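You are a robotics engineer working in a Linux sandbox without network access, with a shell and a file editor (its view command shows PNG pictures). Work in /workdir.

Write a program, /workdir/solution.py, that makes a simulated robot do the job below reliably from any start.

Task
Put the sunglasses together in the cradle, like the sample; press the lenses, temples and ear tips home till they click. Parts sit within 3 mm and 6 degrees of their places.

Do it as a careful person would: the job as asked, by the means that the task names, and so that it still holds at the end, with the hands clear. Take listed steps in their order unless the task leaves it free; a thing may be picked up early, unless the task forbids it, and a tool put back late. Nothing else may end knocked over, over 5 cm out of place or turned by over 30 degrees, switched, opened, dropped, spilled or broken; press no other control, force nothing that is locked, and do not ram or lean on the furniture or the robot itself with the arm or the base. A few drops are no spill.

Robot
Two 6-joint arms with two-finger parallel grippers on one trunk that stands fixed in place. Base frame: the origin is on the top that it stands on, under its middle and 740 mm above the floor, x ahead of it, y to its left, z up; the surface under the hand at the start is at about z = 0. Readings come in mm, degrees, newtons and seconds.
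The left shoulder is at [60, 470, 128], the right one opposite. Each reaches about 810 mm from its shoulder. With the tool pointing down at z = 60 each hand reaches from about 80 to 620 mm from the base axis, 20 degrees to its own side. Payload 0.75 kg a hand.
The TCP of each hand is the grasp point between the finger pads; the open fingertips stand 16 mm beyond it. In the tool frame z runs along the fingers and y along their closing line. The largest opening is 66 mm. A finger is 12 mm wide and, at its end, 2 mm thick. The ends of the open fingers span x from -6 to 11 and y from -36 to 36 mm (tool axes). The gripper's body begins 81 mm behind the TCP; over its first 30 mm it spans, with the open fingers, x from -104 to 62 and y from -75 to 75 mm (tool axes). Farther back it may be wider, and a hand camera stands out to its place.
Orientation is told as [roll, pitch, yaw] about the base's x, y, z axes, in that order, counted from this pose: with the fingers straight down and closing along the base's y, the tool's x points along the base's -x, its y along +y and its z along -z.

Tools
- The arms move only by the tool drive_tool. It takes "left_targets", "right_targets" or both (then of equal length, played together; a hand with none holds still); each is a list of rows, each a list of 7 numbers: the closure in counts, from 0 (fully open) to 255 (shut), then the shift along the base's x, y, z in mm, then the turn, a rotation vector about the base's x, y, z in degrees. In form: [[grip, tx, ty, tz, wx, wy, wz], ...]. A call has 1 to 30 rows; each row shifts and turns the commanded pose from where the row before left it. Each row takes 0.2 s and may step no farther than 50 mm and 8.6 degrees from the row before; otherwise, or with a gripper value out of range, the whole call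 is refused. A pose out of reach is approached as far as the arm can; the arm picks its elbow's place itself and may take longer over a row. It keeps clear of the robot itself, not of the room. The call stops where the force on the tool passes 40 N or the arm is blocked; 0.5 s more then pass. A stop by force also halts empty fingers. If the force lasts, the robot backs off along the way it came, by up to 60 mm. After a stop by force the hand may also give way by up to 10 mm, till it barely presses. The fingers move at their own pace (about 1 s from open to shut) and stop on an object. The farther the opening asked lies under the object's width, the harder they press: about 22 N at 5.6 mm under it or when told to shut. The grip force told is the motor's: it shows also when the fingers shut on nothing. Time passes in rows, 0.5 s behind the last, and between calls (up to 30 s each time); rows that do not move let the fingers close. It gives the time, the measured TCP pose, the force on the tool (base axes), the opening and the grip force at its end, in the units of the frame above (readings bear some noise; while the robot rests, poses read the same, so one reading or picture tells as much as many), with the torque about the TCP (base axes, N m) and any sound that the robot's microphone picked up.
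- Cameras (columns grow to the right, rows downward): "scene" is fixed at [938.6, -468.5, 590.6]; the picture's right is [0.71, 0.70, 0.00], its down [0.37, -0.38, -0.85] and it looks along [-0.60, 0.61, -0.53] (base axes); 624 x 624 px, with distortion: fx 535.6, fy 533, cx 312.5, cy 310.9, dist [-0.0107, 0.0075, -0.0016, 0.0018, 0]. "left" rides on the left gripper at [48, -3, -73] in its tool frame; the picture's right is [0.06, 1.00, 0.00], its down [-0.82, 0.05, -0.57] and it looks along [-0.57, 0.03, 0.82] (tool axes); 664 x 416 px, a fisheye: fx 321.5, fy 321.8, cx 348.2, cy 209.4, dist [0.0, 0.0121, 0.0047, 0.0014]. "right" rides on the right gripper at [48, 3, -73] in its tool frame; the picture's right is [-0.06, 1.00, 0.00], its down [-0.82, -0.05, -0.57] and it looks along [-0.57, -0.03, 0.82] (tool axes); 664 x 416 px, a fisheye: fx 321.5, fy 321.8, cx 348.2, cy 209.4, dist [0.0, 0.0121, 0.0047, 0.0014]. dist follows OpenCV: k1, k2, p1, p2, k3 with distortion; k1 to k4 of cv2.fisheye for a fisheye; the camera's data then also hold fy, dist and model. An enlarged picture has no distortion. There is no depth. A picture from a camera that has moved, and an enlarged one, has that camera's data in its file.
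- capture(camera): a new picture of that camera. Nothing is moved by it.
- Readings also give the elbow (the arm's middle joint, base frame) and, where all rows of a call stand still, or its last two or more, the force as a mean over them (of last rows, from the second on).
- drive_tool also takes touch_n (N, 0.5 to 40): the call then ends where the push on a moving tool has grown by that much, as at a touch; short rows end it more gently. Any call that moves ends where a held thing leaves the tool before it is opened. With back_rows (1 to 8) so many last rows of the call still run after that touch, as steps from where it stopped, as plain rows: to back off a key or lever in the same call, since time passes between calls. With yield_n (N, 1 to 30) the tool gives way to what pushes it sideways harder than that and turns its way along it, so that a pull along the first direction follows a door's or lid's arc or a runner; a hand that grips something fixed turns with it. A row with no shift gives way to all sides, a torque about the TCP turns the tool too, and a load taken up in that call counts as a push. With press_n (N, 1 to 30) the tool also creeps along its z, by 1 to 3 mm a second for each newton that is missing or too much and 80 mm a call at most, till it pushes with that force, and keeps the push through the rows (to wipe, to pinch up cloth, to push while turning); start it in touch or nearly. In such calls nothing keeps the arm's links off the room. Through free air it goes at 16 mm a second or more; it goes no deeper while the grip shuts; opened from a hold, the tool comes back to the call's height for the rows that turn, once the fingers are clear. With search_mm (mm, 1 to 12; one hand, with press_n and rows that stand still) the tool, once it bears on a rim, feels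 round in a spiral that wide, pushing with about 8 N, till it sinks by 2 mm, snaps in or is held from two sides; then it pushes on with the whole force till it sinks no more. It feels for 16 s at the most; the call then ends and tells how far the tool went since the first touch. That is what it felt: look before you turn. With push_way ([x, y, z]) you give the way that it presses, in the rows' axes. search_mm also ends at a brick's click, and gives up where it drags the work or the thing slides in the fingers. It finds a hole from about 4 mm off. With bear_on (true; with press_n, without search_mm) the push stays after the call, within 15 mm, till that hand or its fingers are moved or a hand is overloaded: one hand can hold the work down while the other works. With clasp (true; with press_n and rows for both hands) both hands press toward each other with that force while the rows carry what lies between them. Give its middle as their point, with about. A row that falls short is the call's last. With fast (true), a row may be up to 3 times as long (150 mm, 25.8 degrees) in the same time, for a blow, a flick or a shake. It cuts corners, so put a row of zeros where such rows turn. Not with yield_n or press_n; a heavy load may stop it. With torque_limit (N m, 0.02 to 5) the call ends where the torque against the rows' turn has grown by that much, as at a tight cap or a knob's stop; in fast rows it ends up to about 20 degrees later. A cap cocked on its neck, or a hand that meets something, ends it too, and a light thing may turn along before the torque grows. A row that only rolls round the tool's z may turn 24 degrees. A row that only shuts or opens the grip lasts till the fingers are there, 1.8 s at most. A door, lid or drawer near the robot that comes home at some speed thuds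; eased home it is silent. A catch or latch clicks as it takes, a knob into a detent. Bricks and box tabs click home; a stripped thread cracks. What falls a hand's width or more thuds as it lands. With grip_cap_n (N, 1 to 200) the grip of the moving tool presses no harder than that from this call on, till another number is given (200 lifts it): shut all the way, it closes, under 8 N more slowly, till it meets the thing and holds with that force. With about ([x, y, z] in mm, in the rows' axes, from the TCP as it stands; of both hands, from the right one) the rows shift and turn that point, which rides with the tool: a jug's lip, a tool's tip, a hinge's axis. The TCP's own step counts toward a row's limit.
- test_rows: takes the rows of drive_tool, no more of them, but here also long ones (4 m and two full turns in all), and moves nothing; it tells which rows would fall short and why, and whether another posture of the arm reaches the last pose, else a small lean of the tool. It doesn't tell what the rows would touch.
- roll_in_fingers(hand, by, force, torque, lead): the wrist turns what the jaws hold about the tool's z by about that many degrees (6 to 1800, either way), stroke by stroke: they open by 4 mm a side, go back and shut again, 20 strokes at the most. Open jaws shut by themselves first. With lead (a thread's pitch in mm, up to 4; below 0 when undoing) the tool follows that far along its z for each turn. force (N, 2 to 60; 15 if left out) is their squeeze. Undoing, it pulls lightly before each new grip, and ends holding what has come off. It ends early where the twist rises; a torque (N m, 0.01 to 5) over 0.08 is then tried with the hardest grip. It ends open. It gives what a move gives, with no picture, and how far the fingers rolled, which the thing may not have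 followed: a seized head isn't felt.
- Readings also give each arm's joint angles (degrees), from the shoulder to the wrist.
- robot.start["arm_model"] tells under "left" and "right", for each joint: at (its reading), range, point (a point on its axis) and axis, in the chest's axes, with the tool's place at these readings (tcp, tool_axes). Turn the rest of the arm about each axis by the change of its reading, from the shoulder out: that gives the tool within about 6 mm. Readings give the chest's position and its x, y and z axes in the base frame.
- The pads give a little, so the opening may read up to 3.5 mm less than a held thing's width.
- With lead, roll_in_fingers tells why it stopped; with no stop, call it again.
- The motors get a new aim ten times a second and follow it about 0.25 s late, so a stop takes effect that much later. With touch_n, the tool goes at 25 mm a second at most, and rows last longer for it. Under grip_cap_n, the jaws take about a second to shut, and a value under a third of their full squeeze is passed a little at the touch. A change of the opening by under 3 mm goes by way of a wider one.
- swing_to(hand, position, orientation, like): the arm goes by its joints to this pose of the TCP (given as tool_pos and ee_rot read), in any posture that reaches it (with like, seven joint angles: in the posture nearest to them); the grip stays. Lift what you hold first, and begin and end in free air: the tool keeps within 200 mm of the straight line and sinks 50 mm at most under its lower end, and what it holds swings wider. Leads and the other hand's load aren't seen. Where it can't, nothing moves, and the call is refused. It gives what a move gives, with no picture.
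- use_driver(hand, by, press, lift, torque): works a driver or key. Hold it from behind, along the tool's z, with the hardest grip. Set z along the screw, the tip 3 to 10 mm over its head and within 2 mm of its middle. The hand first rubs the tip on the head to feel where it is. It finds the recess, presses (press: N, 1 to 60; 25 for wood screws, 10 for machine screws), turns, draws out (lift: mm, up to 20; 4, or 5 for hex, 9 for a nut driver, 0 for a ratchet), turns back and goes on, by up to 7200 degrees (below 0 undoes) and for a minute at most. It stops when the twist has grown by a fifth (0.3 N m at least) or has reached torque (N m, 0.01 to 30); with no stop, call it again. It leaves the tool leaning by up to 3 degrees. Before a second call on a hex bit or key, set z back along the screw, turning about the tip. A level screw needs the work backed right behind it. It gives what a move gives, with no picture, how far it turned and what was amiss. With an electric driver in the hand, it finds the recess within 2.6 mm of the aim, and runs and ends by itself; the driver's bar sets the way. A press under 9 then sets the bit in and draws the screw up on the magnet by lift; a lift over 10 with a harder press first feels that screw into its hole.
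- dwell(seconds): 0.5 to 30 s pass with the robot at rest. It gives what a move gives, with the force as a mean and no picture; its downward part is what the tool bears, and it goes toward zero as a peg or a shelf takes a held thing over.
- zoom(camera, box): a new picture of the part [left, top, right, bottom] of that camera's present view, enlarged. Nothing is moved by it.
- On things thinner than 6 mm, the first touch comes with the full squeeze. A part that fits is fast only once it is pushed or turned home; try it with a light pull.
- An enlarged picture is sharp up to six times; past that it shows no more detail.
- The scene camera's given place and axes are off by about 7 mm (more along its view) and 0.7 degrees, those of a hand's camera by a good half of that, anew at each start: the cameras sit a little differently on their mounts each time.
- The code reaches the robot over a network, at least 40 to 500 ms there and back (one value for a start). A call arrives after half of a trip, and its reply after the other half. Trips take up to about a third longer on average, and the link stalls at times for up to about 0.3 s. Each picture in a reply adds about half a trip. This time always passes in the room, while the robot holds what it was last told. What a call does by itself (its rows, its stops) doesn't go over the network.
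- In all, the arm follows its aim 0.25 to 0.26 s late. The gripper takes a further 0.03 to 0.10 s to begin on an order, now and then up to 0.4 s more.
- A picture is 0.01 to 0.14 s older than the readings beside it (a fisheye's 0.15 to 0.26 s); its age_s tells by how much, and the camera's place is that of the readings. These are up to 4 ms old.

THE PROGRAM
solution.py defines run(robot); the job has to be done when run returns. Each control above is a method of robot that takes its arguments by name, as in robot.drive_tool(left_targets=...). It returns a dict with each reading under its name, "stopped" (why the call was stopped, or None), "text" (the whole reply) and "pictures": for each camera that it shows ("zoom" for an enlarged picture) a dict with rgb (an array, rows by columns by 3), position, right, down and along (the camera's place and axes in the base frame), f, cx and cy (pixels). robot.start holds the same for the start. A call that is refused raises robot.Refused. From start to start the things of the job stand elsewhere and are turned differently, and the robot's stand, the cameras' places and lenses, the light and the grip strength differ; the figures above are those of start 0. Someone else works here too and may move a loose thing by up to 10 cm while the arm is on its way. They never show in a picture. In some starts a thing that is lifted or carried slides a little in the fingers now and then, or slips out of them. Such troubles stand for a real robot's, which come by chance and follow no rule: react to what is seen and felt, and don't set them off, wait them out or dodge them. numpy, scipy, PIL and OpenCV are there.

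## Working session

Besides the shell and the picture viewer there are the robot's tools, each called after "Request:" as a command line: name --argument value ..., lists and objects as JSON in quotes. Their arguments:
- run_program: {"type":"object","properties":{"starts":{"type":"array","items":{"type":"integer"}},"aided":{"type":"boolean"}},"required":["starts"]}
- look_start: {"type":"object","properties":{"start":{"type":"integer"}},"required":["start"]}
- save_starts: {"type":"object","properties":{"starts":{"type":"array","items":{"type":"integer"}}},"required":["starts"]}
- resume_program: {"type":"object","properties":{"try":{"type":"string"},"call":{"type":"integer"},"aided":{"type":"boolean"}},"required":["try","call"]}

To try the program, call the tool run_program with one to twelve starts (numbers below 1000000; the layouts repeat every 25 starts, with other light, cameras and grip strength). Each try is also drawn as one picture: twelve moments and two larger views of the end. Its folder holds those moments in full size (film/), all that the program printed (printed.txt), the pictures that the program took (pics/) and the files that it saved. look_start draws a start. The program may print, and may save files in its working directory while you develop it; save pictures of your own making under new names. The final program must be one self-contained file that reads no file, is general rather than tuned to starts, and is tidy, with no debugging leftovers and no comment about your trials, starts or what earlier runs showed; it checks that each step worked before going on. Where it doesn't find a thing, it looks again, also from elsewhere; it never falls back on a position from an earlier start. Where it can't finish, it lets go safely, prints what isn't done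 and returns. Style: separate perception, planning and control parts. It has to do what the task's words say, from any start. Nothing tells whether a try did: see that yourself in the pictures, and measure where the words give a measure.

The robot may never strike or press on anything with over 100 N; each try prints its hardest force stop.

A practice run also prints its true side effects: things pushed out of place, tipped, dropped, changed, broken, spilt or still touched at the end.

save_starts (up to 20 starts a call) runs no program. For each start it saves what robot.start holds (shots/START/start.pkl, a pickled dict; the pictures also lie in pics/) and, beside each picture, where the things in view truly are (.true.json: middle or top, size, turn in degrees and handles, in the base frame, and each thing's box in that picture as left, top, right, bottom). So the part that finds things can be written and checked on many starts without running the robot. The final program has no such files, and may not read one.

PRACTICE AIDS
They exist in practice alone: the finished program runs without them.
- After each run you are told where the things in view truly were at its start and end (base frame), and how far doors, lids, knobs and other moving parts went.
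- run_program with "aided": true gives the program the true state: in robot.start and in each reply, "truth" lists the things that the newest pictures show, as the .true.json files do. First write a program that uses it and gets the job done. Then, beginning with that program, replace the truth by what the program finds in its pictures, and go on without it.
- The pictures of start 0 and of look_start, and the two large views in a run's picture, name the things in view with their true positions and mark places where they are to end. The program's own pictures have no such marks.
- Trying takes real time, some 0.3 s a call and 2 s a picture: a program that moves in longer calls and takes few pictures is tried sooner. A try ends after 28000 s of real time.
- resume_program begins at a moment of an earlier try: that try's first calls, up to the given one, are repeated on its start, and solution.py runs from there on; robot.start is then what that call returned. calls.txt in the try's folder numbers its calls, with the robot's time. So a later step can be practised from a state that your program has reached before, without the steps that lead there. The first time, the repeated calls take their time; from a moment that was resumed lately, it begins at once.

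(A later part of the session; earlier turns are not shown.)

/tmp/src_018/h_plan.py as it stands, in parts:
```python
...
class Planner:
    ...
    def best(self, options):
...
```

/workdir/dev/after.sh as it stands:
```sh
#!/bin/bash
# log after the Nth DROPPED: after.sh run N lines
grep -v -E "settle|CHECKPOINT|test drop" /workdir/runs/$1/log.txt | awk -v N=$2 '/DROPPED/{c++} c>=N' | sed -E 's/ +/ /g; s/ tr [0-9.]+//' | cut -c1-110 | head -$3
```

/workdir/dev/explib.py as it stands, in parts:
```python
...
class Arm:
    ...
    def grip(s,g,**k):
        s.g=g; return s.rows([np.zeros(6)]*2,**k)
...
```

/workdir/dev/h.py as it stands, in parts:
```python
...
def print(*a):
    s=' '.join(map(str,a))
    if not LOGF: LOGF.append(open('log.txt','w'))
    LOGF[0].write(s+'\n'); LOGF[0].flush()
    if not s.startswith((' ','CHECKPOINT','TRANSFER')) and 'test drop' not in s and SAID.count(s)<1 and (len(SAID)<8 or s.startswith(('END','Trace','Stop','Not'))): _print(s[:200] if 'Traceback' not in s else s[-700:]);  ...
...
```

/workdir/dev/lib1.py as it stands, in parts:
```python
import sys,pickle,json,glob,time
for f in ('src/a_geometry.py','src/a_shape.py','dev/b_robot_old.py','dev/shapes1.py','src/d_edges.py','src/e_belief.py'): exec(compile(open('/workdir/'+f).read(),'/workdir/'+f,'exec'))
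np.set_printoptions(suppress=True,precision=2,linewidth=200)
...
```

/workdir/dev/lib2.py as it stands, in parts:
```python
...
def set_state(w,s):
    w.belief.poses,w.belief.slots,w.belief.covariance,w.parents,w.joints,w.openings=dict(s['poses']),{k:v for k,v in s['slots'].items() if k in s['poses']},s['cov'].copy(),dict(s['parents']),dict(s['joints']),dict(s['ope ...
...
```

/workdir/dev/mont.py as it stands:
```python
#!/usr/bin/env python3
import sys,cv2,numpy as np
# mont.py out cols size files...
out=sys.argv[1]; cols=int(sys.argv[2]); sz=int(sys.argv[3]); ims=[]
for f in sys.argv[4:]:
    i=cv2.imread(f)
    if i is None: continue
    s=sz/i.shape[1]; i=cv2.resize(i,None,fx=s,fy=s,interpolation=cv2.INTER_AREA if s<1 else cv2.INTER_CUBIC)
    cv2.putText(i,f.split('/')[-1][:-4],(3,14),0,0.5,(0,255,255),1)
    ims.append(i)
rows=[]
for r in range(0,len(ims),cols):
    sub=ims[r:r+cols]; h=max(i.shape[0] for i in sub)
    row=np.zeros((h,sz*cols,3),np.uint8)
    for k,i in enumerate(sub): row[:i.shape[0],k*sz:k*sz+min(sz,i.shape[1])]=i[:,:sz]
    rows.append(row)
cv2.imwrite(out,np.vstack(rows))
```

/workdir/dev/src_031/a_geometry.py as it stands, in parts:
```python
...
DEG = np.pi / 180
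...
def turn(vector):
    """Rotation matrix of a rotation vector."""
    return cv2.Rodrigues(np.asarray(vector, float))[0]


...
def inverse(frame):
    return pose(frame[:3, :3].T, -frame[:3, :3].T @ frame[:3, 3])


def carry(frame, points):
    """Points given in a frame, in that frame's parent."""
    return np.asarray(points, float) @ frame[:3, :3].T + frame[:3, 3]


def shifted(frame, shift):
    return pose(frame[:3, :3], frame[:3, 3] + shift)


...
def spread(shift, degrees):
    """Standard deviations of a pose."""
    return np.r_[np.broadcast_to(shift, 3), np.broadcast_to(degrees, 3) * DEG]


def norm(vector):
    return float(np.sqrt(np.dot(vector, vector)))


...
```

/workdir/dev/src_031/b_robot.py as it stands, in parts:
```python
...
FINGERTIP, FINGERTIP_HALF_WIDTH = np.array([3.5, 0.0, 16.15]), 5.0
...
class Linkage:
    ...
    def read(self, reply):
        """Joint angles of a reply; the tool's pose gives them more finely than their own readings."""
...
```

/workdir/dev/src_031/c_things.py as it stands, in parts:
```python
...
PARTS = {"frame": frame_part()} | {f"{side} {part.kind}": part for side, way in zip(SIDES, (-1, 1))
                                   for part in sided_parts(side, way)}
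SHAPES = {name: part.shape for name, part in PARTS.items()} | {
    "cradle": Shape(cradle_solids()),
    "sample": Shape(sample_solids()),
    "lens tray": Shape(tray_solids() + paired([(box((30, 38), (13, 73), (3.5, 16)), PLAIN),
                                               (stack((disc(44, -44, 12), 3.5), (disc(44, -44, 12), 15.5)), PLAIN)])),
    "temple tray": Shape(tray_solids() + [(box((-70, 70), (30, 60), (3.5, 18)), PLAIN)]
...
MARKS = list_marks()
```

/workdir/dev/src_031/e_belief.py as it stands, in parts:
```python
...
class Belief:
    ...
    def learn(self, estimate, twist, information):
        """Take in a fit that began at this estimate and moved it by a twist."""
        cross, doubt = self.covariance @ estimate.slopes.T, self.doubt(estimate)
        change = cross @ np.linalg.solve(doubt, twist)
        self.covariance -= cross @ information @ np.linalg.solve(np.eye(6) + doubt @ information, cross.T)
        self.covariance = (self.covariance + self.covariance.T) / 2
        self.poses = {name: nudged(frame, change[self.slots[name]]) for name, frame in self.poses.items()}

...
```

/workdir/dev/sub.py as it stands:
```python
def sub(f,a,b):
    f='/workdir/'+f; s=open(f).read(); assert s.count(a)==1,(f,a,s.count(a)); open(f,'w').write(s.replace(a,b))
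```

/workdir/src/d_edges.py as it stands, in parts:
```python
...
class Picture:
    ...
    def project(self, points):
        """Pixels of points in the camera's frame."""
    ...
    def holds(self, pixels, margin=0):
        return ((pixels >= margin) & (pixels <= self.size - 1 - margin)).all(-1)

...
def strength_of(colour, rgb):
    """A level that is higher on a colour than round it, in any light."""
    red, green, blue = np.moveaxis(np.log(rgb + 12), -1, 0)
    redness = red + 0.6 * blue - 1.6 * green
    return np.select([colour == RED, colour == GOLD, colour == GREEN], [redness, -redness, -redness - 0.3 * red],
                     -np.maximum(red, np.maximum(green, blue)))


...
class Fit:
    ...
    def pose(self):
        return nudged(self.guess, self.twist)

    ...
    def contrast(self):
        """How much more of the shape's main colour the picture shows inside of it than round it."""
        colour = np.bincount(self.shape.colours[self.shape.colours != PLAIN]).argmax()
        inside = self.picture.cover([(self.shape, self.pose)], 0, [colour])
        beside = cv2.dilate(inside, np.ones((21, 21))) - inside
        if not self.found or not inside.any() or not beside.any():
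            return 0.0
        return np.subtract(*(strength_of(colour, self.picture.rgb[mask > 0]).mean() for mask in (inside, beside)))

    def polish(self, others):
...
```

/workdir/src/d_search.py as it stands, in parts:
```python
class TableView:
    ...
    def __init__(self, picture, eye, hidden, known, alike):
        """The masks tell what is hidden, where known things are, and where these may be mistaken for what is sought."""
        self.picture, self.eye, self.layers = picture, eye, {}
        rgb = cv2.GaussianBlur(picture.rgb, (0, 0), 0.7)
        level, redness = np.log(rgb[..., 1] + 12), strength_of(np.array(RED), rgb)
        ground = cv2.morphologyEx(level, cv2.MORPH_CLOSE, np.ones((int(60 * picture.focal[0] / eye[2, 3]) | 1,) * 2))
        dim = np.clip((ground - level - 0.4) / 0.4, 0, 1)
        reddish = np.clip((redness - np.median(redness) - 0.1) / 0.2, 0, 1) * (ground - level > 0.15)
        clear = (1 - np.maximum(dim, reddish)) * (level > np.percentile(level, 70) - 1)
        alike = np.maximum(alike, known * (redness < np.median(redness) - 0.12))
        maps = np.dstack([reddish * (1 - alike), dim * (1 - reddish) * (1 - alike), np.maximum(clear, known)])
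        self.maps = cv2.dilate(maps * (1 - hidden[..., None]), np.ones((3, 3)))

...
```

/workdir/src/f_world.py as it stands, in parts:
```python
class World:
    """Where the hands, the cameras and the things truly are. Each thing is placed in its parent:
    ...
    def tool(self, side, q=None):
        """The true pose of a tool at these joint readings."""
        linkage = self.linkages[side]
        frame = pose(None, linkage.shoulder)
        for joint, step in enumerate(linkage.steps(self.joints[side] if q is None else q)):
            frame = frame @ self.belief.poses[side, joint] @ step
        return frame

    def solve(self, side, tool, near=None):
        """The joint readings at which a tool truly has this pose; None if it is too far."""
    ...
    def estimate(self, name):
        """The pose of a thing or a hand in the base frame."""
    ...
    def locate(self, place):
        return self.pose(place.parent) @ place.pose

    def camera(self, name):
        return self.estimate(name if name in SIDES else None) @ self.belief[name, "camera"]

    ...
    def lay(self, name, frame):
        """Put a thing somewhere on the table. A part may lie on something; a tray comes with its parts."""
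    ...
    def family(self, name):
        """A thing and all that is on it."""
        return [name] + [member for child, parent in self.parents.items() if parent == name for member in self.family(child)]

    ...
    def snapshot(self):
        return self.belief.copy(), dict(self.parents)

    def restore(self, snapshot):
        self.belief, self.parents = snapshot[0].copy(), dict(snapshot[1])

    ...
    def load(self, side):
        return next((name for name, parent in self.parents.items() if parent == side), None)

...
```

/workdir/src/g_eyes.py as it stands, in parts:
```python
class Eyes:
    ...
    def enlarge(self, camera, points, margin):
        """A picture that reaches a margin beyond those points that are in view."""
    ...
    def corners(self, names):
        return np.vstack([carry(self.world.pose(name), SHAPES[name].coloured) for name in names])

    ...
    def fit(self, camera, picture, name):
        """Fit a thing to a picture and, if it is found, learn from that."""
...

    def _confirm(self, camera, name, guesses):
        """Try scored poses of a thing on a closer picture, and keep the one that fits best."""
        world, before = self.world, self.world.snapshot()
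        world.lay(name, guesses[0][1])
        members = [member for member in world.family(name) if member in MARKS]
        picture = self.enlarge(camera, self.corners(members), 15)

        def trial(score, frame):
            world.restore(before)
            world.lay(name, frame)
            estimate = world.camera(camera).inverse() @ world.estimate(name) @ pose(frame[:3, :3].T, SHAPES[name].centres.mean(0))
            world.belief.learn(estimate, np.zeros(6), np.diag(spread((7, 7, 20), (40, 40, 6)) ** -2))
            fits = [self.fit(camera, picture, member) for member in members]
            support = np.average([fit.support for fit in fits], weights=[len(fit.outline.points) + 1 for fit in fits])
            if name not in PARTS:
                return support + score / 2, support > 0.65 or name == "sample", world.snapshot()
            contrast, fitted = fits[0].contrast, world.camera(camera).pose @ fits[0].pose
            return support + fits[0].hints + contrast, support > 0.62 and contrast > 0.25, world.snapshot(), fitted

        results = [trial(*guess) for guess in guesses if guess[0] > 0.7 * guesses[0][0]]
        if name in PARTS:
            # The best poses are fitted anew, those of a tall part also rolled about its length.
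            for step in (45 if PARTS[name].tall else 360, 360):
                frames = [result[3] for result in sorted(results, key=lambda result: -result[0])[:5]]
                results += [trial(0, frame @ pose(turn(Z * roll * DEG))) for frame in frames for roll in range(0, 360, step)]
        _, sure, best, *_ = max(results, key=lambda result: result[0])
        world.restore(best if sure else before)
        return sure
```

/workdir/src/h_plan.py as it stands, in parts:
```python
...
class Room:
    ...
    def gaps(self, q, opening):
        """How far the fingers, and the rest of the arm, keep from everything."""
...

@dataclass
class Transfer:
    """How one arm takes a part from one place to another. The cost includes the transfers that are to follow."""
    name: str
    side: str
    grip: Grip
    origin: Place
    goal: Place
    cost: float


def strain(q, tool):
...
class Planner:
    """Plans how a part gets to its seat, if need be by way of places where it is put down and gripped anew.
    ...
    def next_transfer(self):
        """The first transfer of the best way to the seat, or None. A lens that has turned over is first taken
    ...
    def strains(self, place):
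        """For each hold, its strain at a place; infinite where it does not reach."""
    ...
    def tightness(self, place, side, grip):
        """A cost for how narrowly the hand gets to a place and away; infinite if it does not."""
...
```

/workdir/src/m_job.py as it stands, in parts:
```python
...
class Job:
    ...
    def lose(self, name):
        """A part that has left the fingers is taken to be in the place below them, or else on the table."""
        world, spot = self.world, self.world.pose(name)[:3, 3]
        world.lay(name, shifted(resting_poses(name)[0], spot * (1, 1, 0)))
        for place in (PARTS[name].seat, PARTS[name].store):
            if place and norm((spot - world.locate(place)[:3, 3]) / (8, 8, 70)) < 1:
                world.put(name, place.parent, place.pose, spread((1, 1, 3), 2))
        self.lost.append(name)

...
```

Request:
run_program --starts '[135,139,140,141,142,143]'

```text
start 135: the program ran to its end; ended at 1140 s after 746 calls; force stops 0; side effects: none; picture: runs/033_start135/film.png
truly, at the start (base frame, mm): frame cradle middle [377.0, 142.0, 11.0], turned -177.0 degrees; sunglasses frame middle [230.0, -299.0, 18.0], turned -39.0 degrees; left tinted lens middle [354.0, -194.0, 19.0], turned 98.0 degrees; right tinted lens middle [367.0, -282.0, 19.0], turned 98.0 degrees; left temple middle [262.0, 294.0, 62.0], turned 91.0 degrees; right temple middle [261.0, 373.0, 62.0], turned 91.0 degrees; ear tip middle [354.0, 294.0, 41.0], turned 91.0 degrees; ear tip middle [353.0, 374.0, 41.0], turned 91.0 degrees; job tray middle [316.0, -244.0, 8.0], turned 98.0 degrees; job tray middle [307.0, 334.0, 14.0], turned 91.0 degrees; mounted sample middle [112.0, 154.0, 90.0], turned 93.0 degrees
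truly, at the end (base frame, mm): frame cradle middle [377.0, 142.0, 11.0], turned -177.0 degrees; sunglasses frame middle [376.0, 143.0, 21.0], turned -176.0 degrees; left tinted lens middle [411.0, 145.0, 19.0], turned -176.0 degrees; right tinted lens middle [341.0, 141.0, 19.0], turned -176.0 degrees; left temple middle [444.0, 137.0, 71.0], turned -177.0 degrees; right temple middle [309.0, 128.0, 71.0], turned -176.0 degrees; ear tip middle [441.0, 144.0, 134.0], turned -176.0 degrees; ear tip middle [305.0, 200.0, 14.0], turned 20.0 degrees; job tray middle [307.0, 335.0, 14.0], turned 90.0 degrees; job tray middle [316.0, -244.0, 8.0], turned 98.0 degrees; mounted sample middle [112.0, 154.0, 90.0], turned 93.0 degrees
DROPPED right lens [320. -65.  59.] 0.0
DROPPED right temple [320. 125. 108.] 0.0
right temple: the fingers missed it
right temple: the right temple is not seen where it was
DROPPED right ear tip [325. 140. 183.] 0.0
right ear tip: the right ear tip is not seen where it was
Not mounted: right ear tip
END mounted 6 clicks 5 pops 0 calls 746 real 1796 cpu 378

start 139: the program ran to its end; ended at 782 s after 639 calls; force stops 0; side effects: none; picture: runs/033_start139/film.png
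truly, at the start (base frame, mm): frame cradle middle [301.0, -90.0, 11.0], turned 29.0 degrees; sunglasses frame middle [326.0, -455.0, 16.0], turned 95.0 degrees; left tinted lens middle [372.0, -307.0, 19.0], turned 95.0 degrees; right tinted lens middle [379.0, -396.0, 19.0], turned 95.0 degrees; left temple middle [328.0, 155.0, 62.0], turned 111.0 degrees; right temple middle [299.0, 228.0, 62.0], turned 111.0 degrees; ear tip middle [414.0, 188.0, 41.0], turned 111.0 degrees; ear tip middle [385.0, 263.0, 41.0], turned 111.0 degrees; job tray middle [355.0, 208.0, 14.0], turned 111.0 degrees; job tray middle [331.0, -355.0, 8.0], turned 95.0 degrees; mounted sample middle [79.0, -184.0, 90.0], turned 110.0 degrees
truly, at the end (base frame, mm): frame cradle middle [301.0, -90.0, 11.0], turned 29.0 degrees; sunglasses frame middle [301.0, -90.0, 21.0], turned 27.0 degrees; left tinted lens middle [270.0, -106.0, 19.0], turned 27.0 degrees; right tinted lens middle [332.0, -74.0, 19.0], turned 27.0 degrees; left temple middle [236.0, -111.0, 71.0], turned 29.0 degrees; right temple middle [356.0, -50.0, 71.0], turned 28.0 degrees; ear tip middle [241.0, -117.0, 134.0], turned 28.0 degrees; ear tip middle [358.0, -58.0, 134.0], turned 27.0 degrees; job tray middle [331.0, -355.0, 8.0], turned 95.0 degrees; job tray middle [359.0, 207.0, 14.0], turned 111.0 degrees; face cloth middle [192.0, 708.0, 19.0], its own corners [[146.0, 809.0, 3.0], [139.0, 672.0, 6.0], [229.0, 580.0, 3.0], [269.0, 760.0, 4.0]], 32% lying open; mounted sample middle [79.0, -184.0, 90.0], turned 110.0 degrees
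DROPPED left lens [ 281. -107.   70.] 0.0
left lens: the left lens is not seen where it was
left lens: the right hand does not get to its place
DROPPED left temple [333. 152.  79.] 4.0
left temple: it has slid in the fingers
DROPPED right ear tip [398. 130. 121.] 0.0
right ear tip: it has slid in the fingers
right ear tip: the left hand does not get to its place
END mounted 7 clicks 6 pops 0 calls 639 real 1254 cpu 106

start 140: the program ran to its end; ended at 734 s after 515 calls; force stops 0; side effects: none; picture: runs/033_start140/film.png
truly, at the start (base frame, mm): frame cradle middle [289.0, -26.0, 11.0], turned -13.0 degrees; sunglasses frame middle [304.0, -230.0, 19.0], turned -124.0 degrees; left tinted lens middle [383.0, -272.0, 19.0], turned 55.0 degrees; right tinted lens middle [333.0, -345.0, 19.0], turned 55.0 degrees; left temple middle [315.0, 276.0, 62.0], turned 53.0 degrees; right temple middle [362.0, 339.0, 62.0], turned 53.0 degrees; ear tip middle [389.0, 220.0, 41.0], turned 53.0 degrees; ear tip middle [437.0, 284.0, 41.0], turned 53.0 degrees; job tray middle [321.0, -283.0, 8.0], turned 55.0 degrees; job tray middle [375.0, 280.0, 14.0], turned 53.0 degrees; mounted sample middle [112.0, 37.0, 90.0], turned 88.0 degrees
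truly, at the end (base frame, mm): frame cradle middle [289.0, -26.0, 11.0], turned -13.0 degrees; sunglasses frame middle [288.0, -26.0, 21.0], turned -14.0 degrees; left tinted lens middle [255.0, -18.0, 19.0], turned -14.0 degrees; right tinted lens middle [322.0, -35.0, 19.0], turned -15.0 degrees; left temple middle [225.0, 0.0, 71.0], turned -14.0 degrees; right temple middle [357.0, -33.0, 71.0], turned -14.0 degrees; ear tip middle [225.0, -8.0, 134.0], turned -14.0 degrees; ear tip middle [353.0, -39.0, 134.0], turned -14.0 degrees; job tray middle [321.0, -283.0, 8.0], turned 55.0 degrees; job tray middle [372.0, 279.0, 14.0], turned 53.0 degrees; face cloth middle [242.0, 758.0, 19.0], its own corners [[196.0, 859.0, 3.0], [189.0, 722.0, 6.0], [279.0, 630.0, 3.0], [319.0, 810.0, 4.0]], 32% lying open
DROPPED right lens [ 336. -342.   65.] 0.0
DROPPED right temple [364. 339.  81.] 3.9
right temple: it has slid in the fingers
DROPPED right ear tip [356. -35. 188.] 0.0
right ear tip: it has slid in the fingers
right ear tip: the right hand does not get to its place
END mounted 7 clicks 6 pops 0 calls 515 real 1114 cpu 94

start 141: the program ran to its end; ended at 1018 s after 629 calls; force stops 0; side effects: none; picture: runs/033_start141/film.png
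truly, at the start (base frame, mm): frame cradle middle [424.0, 19.0, 11.0], turned -2.0 degrees; sunglasses frame middle [293.0, -440.0, 19.0], turned -137.0 degrees; left tinted lens middle [409.0, -316.0, 19.0], turned 86.0 degrees; right tinted lens middle [404.0, -404.0, 19.0], turned 86.0 degrees; left temple middle [284.0, 198.0, 62.0], turned 99.0 degrees; right temple middle [271.0, 275.0, 62.0], turned 99.0 degrees; ear tip middle [375.0, 212.0, 41.0], turned 99.0 degrees; ear tip middle [362.0, 291.0, 41.0], turned 99.0 degrees; job tray middle [322.0, 244.0, 14.0], turned 99.0 degrees; mounted sample middle [115.0, -198.0, 90.0], turned 127.0 degrees; job tray middle [362.0, -358.0, 8.0], turned 86.0 degrees
truly, at the end (base frame, mm): frame cradle middle [424.0, 19.0, 11.0], turned -2.0 degrees; sunglasses frame middle [425.0, 20.0, 21.0], turned -2.0 degrees; left tinted lens middle [390.0, 21.0, 19.0], turned -1.0 degrees; right tinted lens middle [460.0, 19.0, 19.0], turned -2.0 degrees; left temple middle [358.0, 33.0, 71.0], turned -2.0 degrees; right temple middle [493.0, 28.0, 71.0], turned -1.0 degrees; ear tip middle [359.0, 26.0, 134.0], turned -3.0 degrees; ear tip middle [468.0, 85.0, 12.0], turned -164.0 degrees; job tray middle [361.0, -358.0, 8.0], turned 86.0 degrees; job tray middle [323.0, 244.0, 14.0], turned 99.0 degrees; mounted sample middle [115.0, -198.0, 90.0], turned 127.0 degrees; face cloth middle [192.0, 708.0, 19.0], its own corners [[146.0, 809.0, 3.0], [139.0, 672.0, 6.0], [229.0, 580.0, 3.0], [269.0, 760.0, 4.0]], 32% lying open
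DROPPED right lens [ 487. -256.   84.] 0.0
right lens: the right hand does not get to its place
DROPPED left temple [314. 128.  92.] 0.0
DROPPED right ear tip [460.  81. 186.] 0.0
Stopped: no arm can take the right ear tip to its seat.
Not mounted: right ear tip
END mounted 6 clicks 5 pops 0 calls 629 real 1566 cpu 197

start 142: the program ran to its end; ended at 3402 s after 1366 calls; force stops 0; side effects: none; picture: runs/033_start142/film.png
truly, at the start (base frame, mm): frame cradle middle [168.0, -24.0, 11.0], turned 77.0 degrees; sunglasses frame middle [187.0, 255.0, 16.0], turned -7.0 degrees; left tinted lens middle [74.0, 212.0, 19.0], turned -85.0 degrees; right tinted lens middle [66.0, 300.0, 19.0], turned -85.0 degrees; left temple middle [119.0, -262.0, 62.0], turned -91.0 degrees; right temple middle [118.0, -340.0, 62.0], turned -91.0 degrees; ear tip middle [27.0, -260.0, 41.0], turned -91.0 degrees; ear tip middle [26.0, -340.0, 41.0], turned -91.0 degrees; face cloth middle [258.0, -758.0, 19.0], its own corners [[304.0, -859.0, 3.0], [311.0, -722.0, 6.0], [221.0, -630.0, 3.0], [182.0, -810.0, 4.0]], 32% lying open; job tray middle [114.0, 260.0, 8.0], turned -85.0 degrees; lens towel middle [439.0, -753.0, 14.0], its own corners [[399.0, -726.0, 4.0], [375.0, -671.0, 22.0], [562.0, -745.0, 1.0], [469.0, -865.0, 4.0]], 37% lying open; job tray middle [74.0, -300.0, 14.0], turned -91.0 degrees
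truly, at the end (base frame, mm): frame cradle middle [168.0, -24.0, 11.0], turned 77.0 degrees; sunglasses frame middle [169.0, -24.0, 21.0], turned 77.0 degrees; left tinted lens middle [161.0, -58.0, 19.0], turned 78.0 degrees; right tinted lens middle [177.0, 9.0, 19.0], turned 76.0 degrees; left temple middle [143.0, -88.0, 71.0], turned 77.0 degrees; right temple middle [174.0, 44.0, 71.0], turned 77.0 degrees; ear tip middle [24.0, -258.0, 48.0], turned -74.0 degrees; ear tip middle [181.0, 40.0, 135.0], turned 77.0 degrees; job tray middle [115.0, 260.0, 8.0], turned -85.0 degrees; job tray middle [74.0, -300.0, 14.0], turned -91.0 degrees; mounted sample middle [394.0, -99.0, 90.0], turned -71.0 degrees; face cloth middle [258.0, -758.0, 19.0], its own corners [[304.0, -859.0, 3.0], [311.0, -722.0, 6.0], [221.0, -630.0, 3.0], [182.0, -810.0, 4.0]], 32% lying open; lens towel middle [439.0, -753.0, 14.0], its own corners [[399.0, -726.0, 4.0], [375.0, -671.0, 22.0], [562.0, -745.0, 1.0], [469.0, -865.0, 4.0]], 37% lying open
DROPPED right lens [ 84. 245.  75.] 0.0
right lens: the right lens is not seen where it was
DROPPED left temple [ 153. -107.   97.] 0.0
DROPPED left ear tip [  52. -237.   93.] 0.0
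Not mounted: left ear tip
END mounted 6 clicks 5 pops 0 calls 1366 real 5206 cpu 1478

start 143: the program ran to its end; ended at 403 s after 293 calls; force stops 0; side effects: none; picture: runs/033_start143/film.png
truly, at the start (base frame, mm): frame cradle middle [175.0, 41.0, 11.0], turned -35.0 degrees; sunglasses frame middle [174.0, -124.0, 13.0], turned 160.0 degrees; left tinted lens middle [132.0, -190.0, 19.0], turned 66.0 degrees; right tinted lens middle [97.0, -271.0, 19.0], turned 66.0 degrees; left temple middle [100.0, 229.0, 62.0], turned 97.0 degrees; right temple middle [90.0, 307.0, 62.0], turned 97.0 degrees; ear tip middle [191.0, 240.0, 41.0], turned 97.0 degrees; ear tip middle [181.0, 319.0, 41.0], turned 97.0 degrees; job tray middle [73.0, -213.0, 8.0], turned 66.0 degrees; job tray middle [139.0, 274.0, 14.0], turned 97.0 degrees
truly, at the end (base frame, mm): frame cradle middle [175.0, 41.0, 11.0], turned -35.0 degrees; sunglasses frame middle [176.0, 42.0, 21.0], turned -35.0 degrees; left tinted lens middle [147.0, 62.0, 19.0], turned -36.0 degrees; right tinted lens middle [204.0, 22.0, 19.0], turned -35.0 degrees; left temple middle [59.0, 153.0, 3.0], turned -180.0 degrees; right temple middle [237.0, 11.0, 71.0], turned -36.0 degrees; ear tip middle [191.0, 241.0, 41.0], turned 97.0 degrees; ear tip middle [181.0, 320.0, 41.0], turned 97.0 degrees; job tray middle [139.0, 275.0, 14.0], turned 97.0 degrees; job tray middle [73.0, -213.0, 8.0], turned 66.0 degrees
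DROPPED right lens [158. -82.  91.] 0.0
DROPPED left temple [119. 120.  95.] 0.0
Stopped: no arm can take the left temple to its seat.
Not mounted: left temple, left ear tip, right ear tip
END mounted 4 clicks 3 pops 0 calls 293 real 635 cpu 77
```

```bash
cd /workdir; dev/after.sh 033_start142 3 24; echo; dev/after.sh 033_start135 3 2000 | grep -E "TRANSFER|confirm|^[a-z]" | head -14; cd runs/033_start142; n=$(../../dev/after.sh 033_start142 3 24 | grep -oE "^ \[[0-9]+\]" | tr -d ' []' | uniq | head -8 | xargs printf "ov_%04d.jpg "); m=$(../../dev/after.sh 033_start135 3 60 | grep -oE "^ \[[0-9]+\]" | tr -d ' []' | uniq | sed -n 3,10p | xargs printf "../033_start135/ov_%04d.jpg "); python3 ../../dev/mont.py /tmp/m.jpg 6 260 $n $m
```

```text
DROPPED left ear tip [ 52. -237. 93.] 0.0
 [507] r confirm left ear tip False score 0.86 0.28 0.28 0.27 0.27 0.27 65 [ 1. -246. 14.] -6 90
 [512] r confirm left ear tip True score 1.00 0.89 0.85 0.84 0.79 0.69 69 [144. -88. 41.] 166 99
 [517] r confirm left ear tip True score 0.97 0.72 0.69 0.55 0.42 0.41 77 [211. 7. 14.] 121 72
 [522] l sees left ear tip 0.18! n122 [-1.45 -6.83 2.47] [-0.3 -0.7 0.7]
 [522] l sees left ear tip 0.35! n102 [0.19 2.83 0.46] [ 1.1 0.9 -34. ]
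 [522] l sees left ear tip 0.22! n123 [ 1.49 -6.82 13.72] [-2. -5.1 11.6]
 [527] l confirm left ear tip True score 1.00 0.71 0.67 0.66 0.65 0.61 75 [155. -35. 31.] -26 96
 [533] r confirm left ear tip False score 0.99 0.41 0.36 0.35 0.34 0.33 77 [147. -82. 26.] 84 90
 [539] l confirm left ear tip False score 0.98 0.67 0.65 0.51 0.49 0.47 70 [162. -27. 26.] 66 90
 [541] l confirm left ear tip False score 0.96 0.51 0.50 0.49 0.45 0.44 52 [ 419. -155. 41.] 114 90
 [546] l confirm left ear tip False score 1.00 0.86 0.85 0.79 0.71 0.71 77 [162. -8. 29.] 84 90
 [551] l confirm left ear tip False score 1.00 0.51 0.48 0.46 0.46 0.46 77 [159. -28. 25.] 66 90
 [556] l confirm left ear tip False score 1.00 0.66 0.61 0.60 0.58 0.56 76 [150. -81. 26.] 90 90
 [558] l confirm left ear tip False score 0.98 0.42 0.39 0.38 0.37 0.35 14 [176. 40. 26.] 66 90
 [564] r confirm left ear tip True score 0.98 0.68 0.65 0.62 0.60 0.59 69 [165. -37. 24.] -133 88
 [569] r confirm left ear tip True score 0.96 0.88 0.86 0.75 0.73 0.72 77 [215. -4. 26.] -71 92
 [572] r sees left ear tip 0.23! n154 [ 3.68 -0.3 0. ] [-1.2 -5. -4.2]
 [572] r sees left ear tip 0.29! n119 [ 2.59 0.27 -0.31] [ 2.4 -1.7 13.7]
 [572] r sees left ear tip 0.25! n115 [ 2.13 -1.05 -0.38] [ 0.2 0.9 -0.4]
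 [577] r confirm left ear tip True score 0.98 0.92 0.79 0.75 0.72 0.70 76 [191. -77. 25.] -153 88
 [582] r confirm left ear tip True score 0.94 0.88 0.75 0.75 0.72 0.72 74 [167. -9. 24.] -104 90
 [585] r sees left ear tip 0.12! n144 [-3.13 0.1 -0.46] [2.2 1.4 5.3]
 [585] r sees left ear tip 0.15! n124 [-6.89 0.21 -6.26] [ 4.5 4.1 -29. ]

 [479] l confirm right ear tip True score 0.97 1.00 1.00 1.00 1.00 1.00 74 [323. 173. 10.] -167 74
 [484] l confirm right ear tip True score 0.97 0.90 0.84 0.84 0.83 0.82 77 [318. 169. 0.] -171 73
 [492] l confirm right ear tip False score 0.98 0.49 0.38 0.37 0.36 0.36 62 [447. 138. 26.] -168 90
 [494] l confirm right ear tip True score 0.98 1.00 1.00 1.00 1.00 1.00 59 [322. 171. 8.] 5 77
 [499] l confirm right ear tip True score 0.97 0.68 0.65 0.65 0.64 0.64 77 [320. 203. 13.] -4 91
 [507] l confirm right ear tip True score 0.98 1.00 1.00 1.00 1.00 1.00 73 [321. 172. 14.] 23 88
 [512] l confirm right ear tip True score 0.97 0.85 0.85 0.84 0.84 0.84 77 [306. 157. 23.] -20 94
TRANSFER right ear tip left 10 54 6.67 right temple move
right ear tip: the right ear tip is not seen where it was
 [525] l confirm right ear tip True score 0.98 1.00 1.00 1.00 1.00 1.00 75 [322. 172. 9.] -161 77
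 [530] l confirm right ear tip True score 0.97 0.90 0.89 0.87 0.87 0.86 77 [319. 169. 0.] -171 73
TRANSFER right ear tip left 10 -36 8.79 right temple move
right ear tip: the right ear tip is not seen where it was
 [546] l confirm right ear tip True score 0.98 1.00 1.00 1.00 1.00 1.00 73 [321. 172. 11.] -122 77
```

View /tmp/m.jpg

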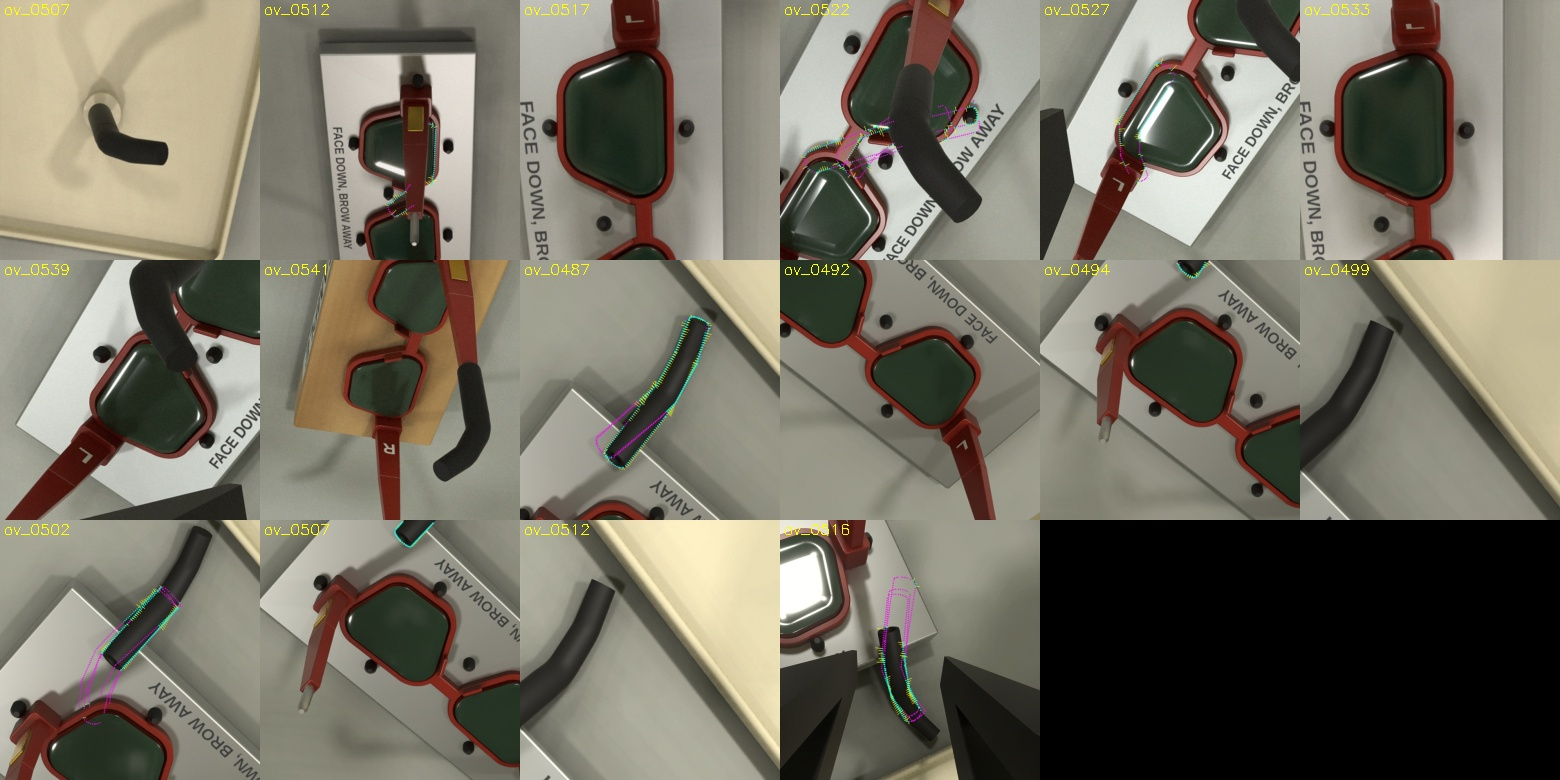

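```bash
cd /workdir && cat > /tmp/e.py <<'EOF'
exec(open('/workdir/dev/sub.py').read())
sub('src/d_search.py','''        alike = np.maximum(alike, known * (redness < np.median(redness) - 0.12))
        maps = np.dstack([reddish * (1 - alike), dim * (1 - reddish) * (1 - alike), np.maximum(clear, known)])
''','''        black = cv2.erode(dim * (abs(redness - np.median(redness)) < 0.15), np.ones((3, 3)))
        maps = np.dstack([reddish * (1 - alike), np.where(known, 0.8 * black * (1 - alike), dim * (1 - reddish)), np.maximum(clear, known)])
''')
sub('src/d_edges.py','''        return np.subtract(*(strength_of(colour, self.picture.rgb[mask > 0]).mean() for mask in (inside, beside)))
''','''        inside, beside = (strength_of(colour, self.picture.rgb[mask > 0]) for mask in (inside, beside))
        return np.percentile(inside, 30) - beside.mean()
''')
s=open('/workdir/src/g_eyes.py').read()
a=s.index('    def _confirm(')
s=s[:a]+'''    def _confirm(self, camera, name, guesses):
        """Try scored poses of a thing on closer pictures, and keep the one that fits best. The best poses of a part
        are fitted anew, those of a tall one also rolled about its length."""
        matches = self._matches(camera, name, [guess for guess in guesses if guess[0] > 0.7 * guesses[0][0]])
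        if name in PARTS and name in self.world.parents and matches[0].support > 0.35:
            for step in (45, 360) if PARTS[name].tall else (360,):
                frames = [match.pose for match in matches[:4]] + [self.world.pose(name)]
                matches = self._matches(camera, name, [(0, frame @ pose(turn(Z * roll * DEG)))
                                                       for frame in frames for roll in range(0, 360, step)])
        sure = name == "sample" or matches[0].support > 0.65 and matches[0].distinct
        if sure:
            self.world.restore(matches[0].snapshot)
        return sure

    def _matches(self, camera, name, guesses):
        """Fit scored poses of a thing to a picture of the first one. The best match comes first."""
        world, before, matches = self.world, self.world.snapshot(), []
        world.lay(name, guesses[0][1])
        members = [member for member in world.family(name) if member in MARKS]
        picture = self.enlarge(camera, self.corners(members), 15)
        for score, frame in guesses:
            world.lay(name, frame)
            middle = world.estimate(name) @ pose(frame[:3, :3].T, SHAPES[name].centres.mean(0))
            world.belief.learn(world.camera(camera).inverse() @ middle, np.zeros(6), np.diag(spread((7, 7, 20), (40, 40, 6)) ** -2))
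            fits = [self.fit(camera, picture, member) for member in members]
            support = np.average([fit.support for fit in fits], weights=[len(fit.outline.points) + 1 for fit in fits])
            merit, distinct = support + score / 2, True
            if name in PARTS:
                contrast, frame = fits[0].contrast, world.camera(camera).pose @ fits[0].pose
                whole = picture.holds(picture.project(carry(fits[0].pose, SHAPES[name].coloured))).mean()
                merit, distinct = support + fits[0].hints + contrast + whole / 3, contrast > 0.25 and whole > 0.6
            matches.append(Match(merit, support, distinct, frame, world.snapshot()))
            world.restore(before)
        return sorted(matches, key=lambda match: -match.merit)


'''
s='''@dataclass
class Match:
    """How well a pose of a thing explains a picture, and a snapshot of the world with the thing there."""
    merit: float
    support: float
    distinct: bool
    pose: np.ndarray
    snapshot: tuple


'''+s
open('/workdir/src/g_eyes.py','w').write(s)
sub('src/m_job.py','''        for place in (PARTS[name].seat, PARTS[name].store):
            if place and norm((spot - world.locate(place)[:3, 3]) / (8, 8, 70)) < 1:''','''        for place, reach in ((PARTS[name].store, (60, 60, 150)), (PARTS[name].seat, (8, 8, 70))):
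            if place and norm((spot - world.locate(place)[:3, 3]) / reach) < 1:''')
EOF
python3 /tmp/e.py; cat dev/p6.py; grep CHECKPOINT runs/033_start141/log.txt | tail -2;  grep CHECKPOINT runs/033_start143/log.txt | tail -2
python3 dev/t10.py "031_start128:386:right ear tip" "033_start142:512:left ear tip" "033_start142:517:left ear tip" "033_start142:569:left ear tip" "033_start142:577:left ear tip" "033_start135:479:right ear tip" "033_start135:484:right ear tip" "032_start135:471:right temple" "027_start122:420:left ear tip" "031_start134:221:right temple" "027_start120:159:right lens" | cut -c1-150
```

```text
exec(open('/workdir/dev/lib2.py').read())
L=pickle.load(open(f'/workdir/runs/{sys.argv[1]}/log.pkl','rb')); w=World(L['start']); set_state(w,[s for s in L['studies'] if s['n']==int(sys.argv[2])][0]['state']); n=sys.argv[3]
print(w.parents[n],fmt(difference(w.pose(n),w.locate(PARTS[n].seat))))
P=Planner(w,n); a,b=P.strains(P.origin),P.strains(P.part.seat); t=a+P.hold_costs
for i in np.argsort(t)[:int(sys.argv[4])]:
    s,g=P.holds[i]; T=w.pose(n)@g.tool
    if np.isfinite(t[i]):
        q=w.solve(s,shifted(T,1.5*Z))
        print(s,'w',round(g.width,1),'lean',round(np.arcsin(-g.tool[2,0])/DEG),'cost %.2f o %.2f g %.2f'%(g.cost,a[i],b[i]),'tight %.2f %.2f'%(P.tightness(P.origin,s,g),P.tightness(P.part.seat,s,g)),None if q is None else ((q/DEG).round(),np.round(P.rooms[s].gaps(q,g.width+5),1)))
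CHECKPOINT  606 t 951.3
CHECKPOINT  618 t 978.0
CHECKPOINT  272 t 346.4
CHECKPOINT  282 t 369.4
   guess 0.93 [231. -19.  25.] 32
031_start128:386:right ear tip ['right ear tip'] [(0.93, 0.56, 0.0, 36), (0.82, 0.56, 0.0, 37), (0.75, 0.57, 0.0, -127), (0.68, 0.42, 0.0, -128)] [250
   guess 0.72 [171. -66.  30.] 32
033_start142:512:left ear tip [] [(0.5, 0.1, 0.0, -6), (0.47, 0.0, 0.0, -151), (0.45, 0.0, 0.0, -61), (0.44, 0.0, 0.0, 125)] [  14. -238.    5.] [1. 0
033_start142:517:left ear tip [] [] [144. -88.  41.] [ 0.24  0.96 -0.16] [153. -56.  32.] 0.4s
   guess 0.56 [213. -54.  15.] 32
033_start142:569:left ear tip [] [(1.0, 0.38, 0.0, -130), (0.93, 0.4, 0.0, 1), (1.0, 0.0, 0.0, -90), (1.0, 0.0, 0.0, 90)] [165. -37.  24.] [ 0.76 -0.6
   guess 0.71 [186.  -3.  27.] 32
033_start142:577:left ear tip [] [(0.32, 0.0, 0.0, 180), (0.3, 0.0, 0.0, 0), (0.28, 0.0, 0.0, 0), (0.28, 0.0, 0.0, 0)] [215.  -4.  26.] [-0.97 -0.26 -
   guess 0.94 [319. 192.  14.] 32
033_start135:479:right ear tip [] [(0.98, 0.78, 0.0, 35), (1.0, 0.76, 0.0, -78), (1.0, 0.75, 0.0, -2), (1.0, 0.75, 0.0, -1)] [289. 136.   5.] [1. 0. 0
   guess 0.98 [309. 229.  10.] 30
   guess 0.94 [370. 233.  10.] 2
033_start135:484:right ear tip [] [(0.84, 0.51, 0.0, 29), (0.77, 0.49, 0.0, 27), (0.66, 0.49, 0.0, -4), (0.62, 0.49, 0.0, -11)] [323. 173.  10.] [-0.1
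   guess 0.95 [221. 200.   9.] 26
032_start135:471:right temple ['right temple'] [(0.98, 0.61, 0.04, -92), (0.91, 0.62, 0.06, -90), (0.74, 0.47, 0.18, 92), (0.91, 0.58, -0.21, 85)] [25
   guess 0.95 [184. -99.  10.] 32
027_start122:420:left ear tip [] [(0.89, 0.38, 0.0, -83), (0.86, 0.38, 0.0, -175), (0.86, 0.38, 0.0, -129), (0.86, 0.38, 0.0, -174)] [-163.   29.   12
   guess 0.96 [ 122. -284.   22.] 26
031_start134:221:right temple ['right temple'] [(0.99, 0.43, 0.29, -8), (0.98, 0.43, 0.29, -9), (0.97, 0.44, 0.28, -6), (0.99, 0.43, 0.26, -8)] [ 116.
   guess 1.0 [ 162. -102.    7.] 32
027_start120:159:right lens ['right lens'] [(0.67, 0.45, 0.0, 19), (0.67, 0.45, 0.0, 11), (0.66, 0.46, 0.0, 11), (0.65, 0.46, 0.0, 10)] [ 163. -101.  
```

```bash
cd /workdir && cat > dev/p7.py <<'EOF'
exec(open('/workdir/dev/lib2.py').read())
d=pickle.load(open(f'/workdir/runs/{sys.argv[1]}/ck_{sys.argv[2]}.pkl','rb')); w=World(d['start']); set_state(w,d['world']); n=sys.argv[3]
print(w.pose(n).round(2)[:3])
t0=time.time(); o=Planner(w,n).next_transfer(); print('plan',o and (o.side,o.grip.width,round(np.arcsin(-o.grip.tool[2,0])/DEG),round(o.cost,1),o.goal.parent,o.goal.pose[:3,3].round()),f'{time.time()-t0:.1f}s')
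P=Planner(w,n); a,b=P.strains(P.origin),P.strains(P.part.seat); t=a+P.hold_costs; R=[]
for i in np.argsort(t):
    s,g=P.holds[i]; T=w.pose(n)@g.tool
    if np.isfinite(t[i]):
        q=w.solve(s,shifted(T,1.5*Z)); gp=np.round(P.rooms[s].gaps(q,g.width+5),1)
        R.append((-min(gp[0]+4,gp[1]-5,5)-10*g.clean,f"{s} w {g.width:.1f} lean {np.arcsin(-g.tool[2,0])/DEG:.0f} h {carry(g.tool,FINGERTIP)[2]:.0f} clean {g.clean} cost {g.cost:.1f} o {a[i]:.1f} g {b[i]:.1f} tight {P.tightness(P.origin,s,g):.1f} {(q/DEG).round()} {gp}"))
print(len(R)); print('\n'.join(r[1] for r in sorted(R)[:int(sys.argv[4])]))
EOF
python3 dev/p7.py 033_start141 618 "right ear tip" 6; python3 dev/p7.py 033_start143 282 "left temple" 6
```

```text
[[ -0.91  -0.33   0.26 454.54]
 [ -0.29   0.05  -0.96 114.17]
 [  0.3   -0.94  -0.14   9.99]]
plan None 0.9s
5
right w 10.0 lean -54 h 25 clean True cost 1.9 o 0.3 g inf tight inf [  48.   50.   65.   53.   27. -108.] [ -5.  -14.1]
right w 10.0 lean -45 h 14 clean True cost 1.3 o 0.4 g inf tight inf [  44.   59.   49.   57.   47. -100.] [-11.7 -14.9]
right w 10.0 lean -54 h 25 clean True cost 1.9 o 0.4 g inf tight inf [ 46.  57.  47.  42.  48. -88.] [-12.5 -15. ]
right w 10.0 lean -54 h 14 clean True cost 1.2 o 0.3 g inf tight inf [  49.   51.   63.   50.   27. -104.] [ -1.3 -15.3]
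right w 10.0 lean -54 h 14 clean True cost 1.2 o 0.5 g inf tight inf [ 47.  59.  44.  41.  49. -85.] [ -8.1 -15.5]
[[ -0.09  -0.01  -1.   108.23]
 [  0.13   0.99  -0.02 152.6 ]
 [  0.99  -0.13  -0.08   7.26]]
plan None 1.2s
54
left w 11.9 lean 80 h 37 clean True cost 2.8 o 0.1 g inf tight 15.2 [-100.    4.  130.   22.   42.   60.] [-1.6 23.4]
left w 11.9 lean 85 h 37 clean True cost 3.0 o 0.1 g inf tight 15.2 [-96.   3. 131.  15.  40.  69.] [-1.6 23.4]
left w 10.8 lean -90 h 53 clean True cost 4.9 o 0.1 g inf tight 15.3 [ -95.    3.  131.    7.   38. -103.] [-1.7 26. ]
left w 11.9 lean -75 h 37 clean True cost 3.3 o 0.1 g inf tight 15.4 [-102.    5.  130.   28.   45. -126.] [-1.7 23.4]
left w 11.9 lean -80 h 37 clean True cost 3.6 o 0.1 g inf tight 15.4 [ -99.    4.  130.   22.   42. -118.] [-1.7 23.4]
left w 11.9 lean 75 h 37 clean True cost 2.6 o 0.1 g inf tight 15.2 [-103.    6.  129.   28.   45.   52.] [-1.7 23.4]
```

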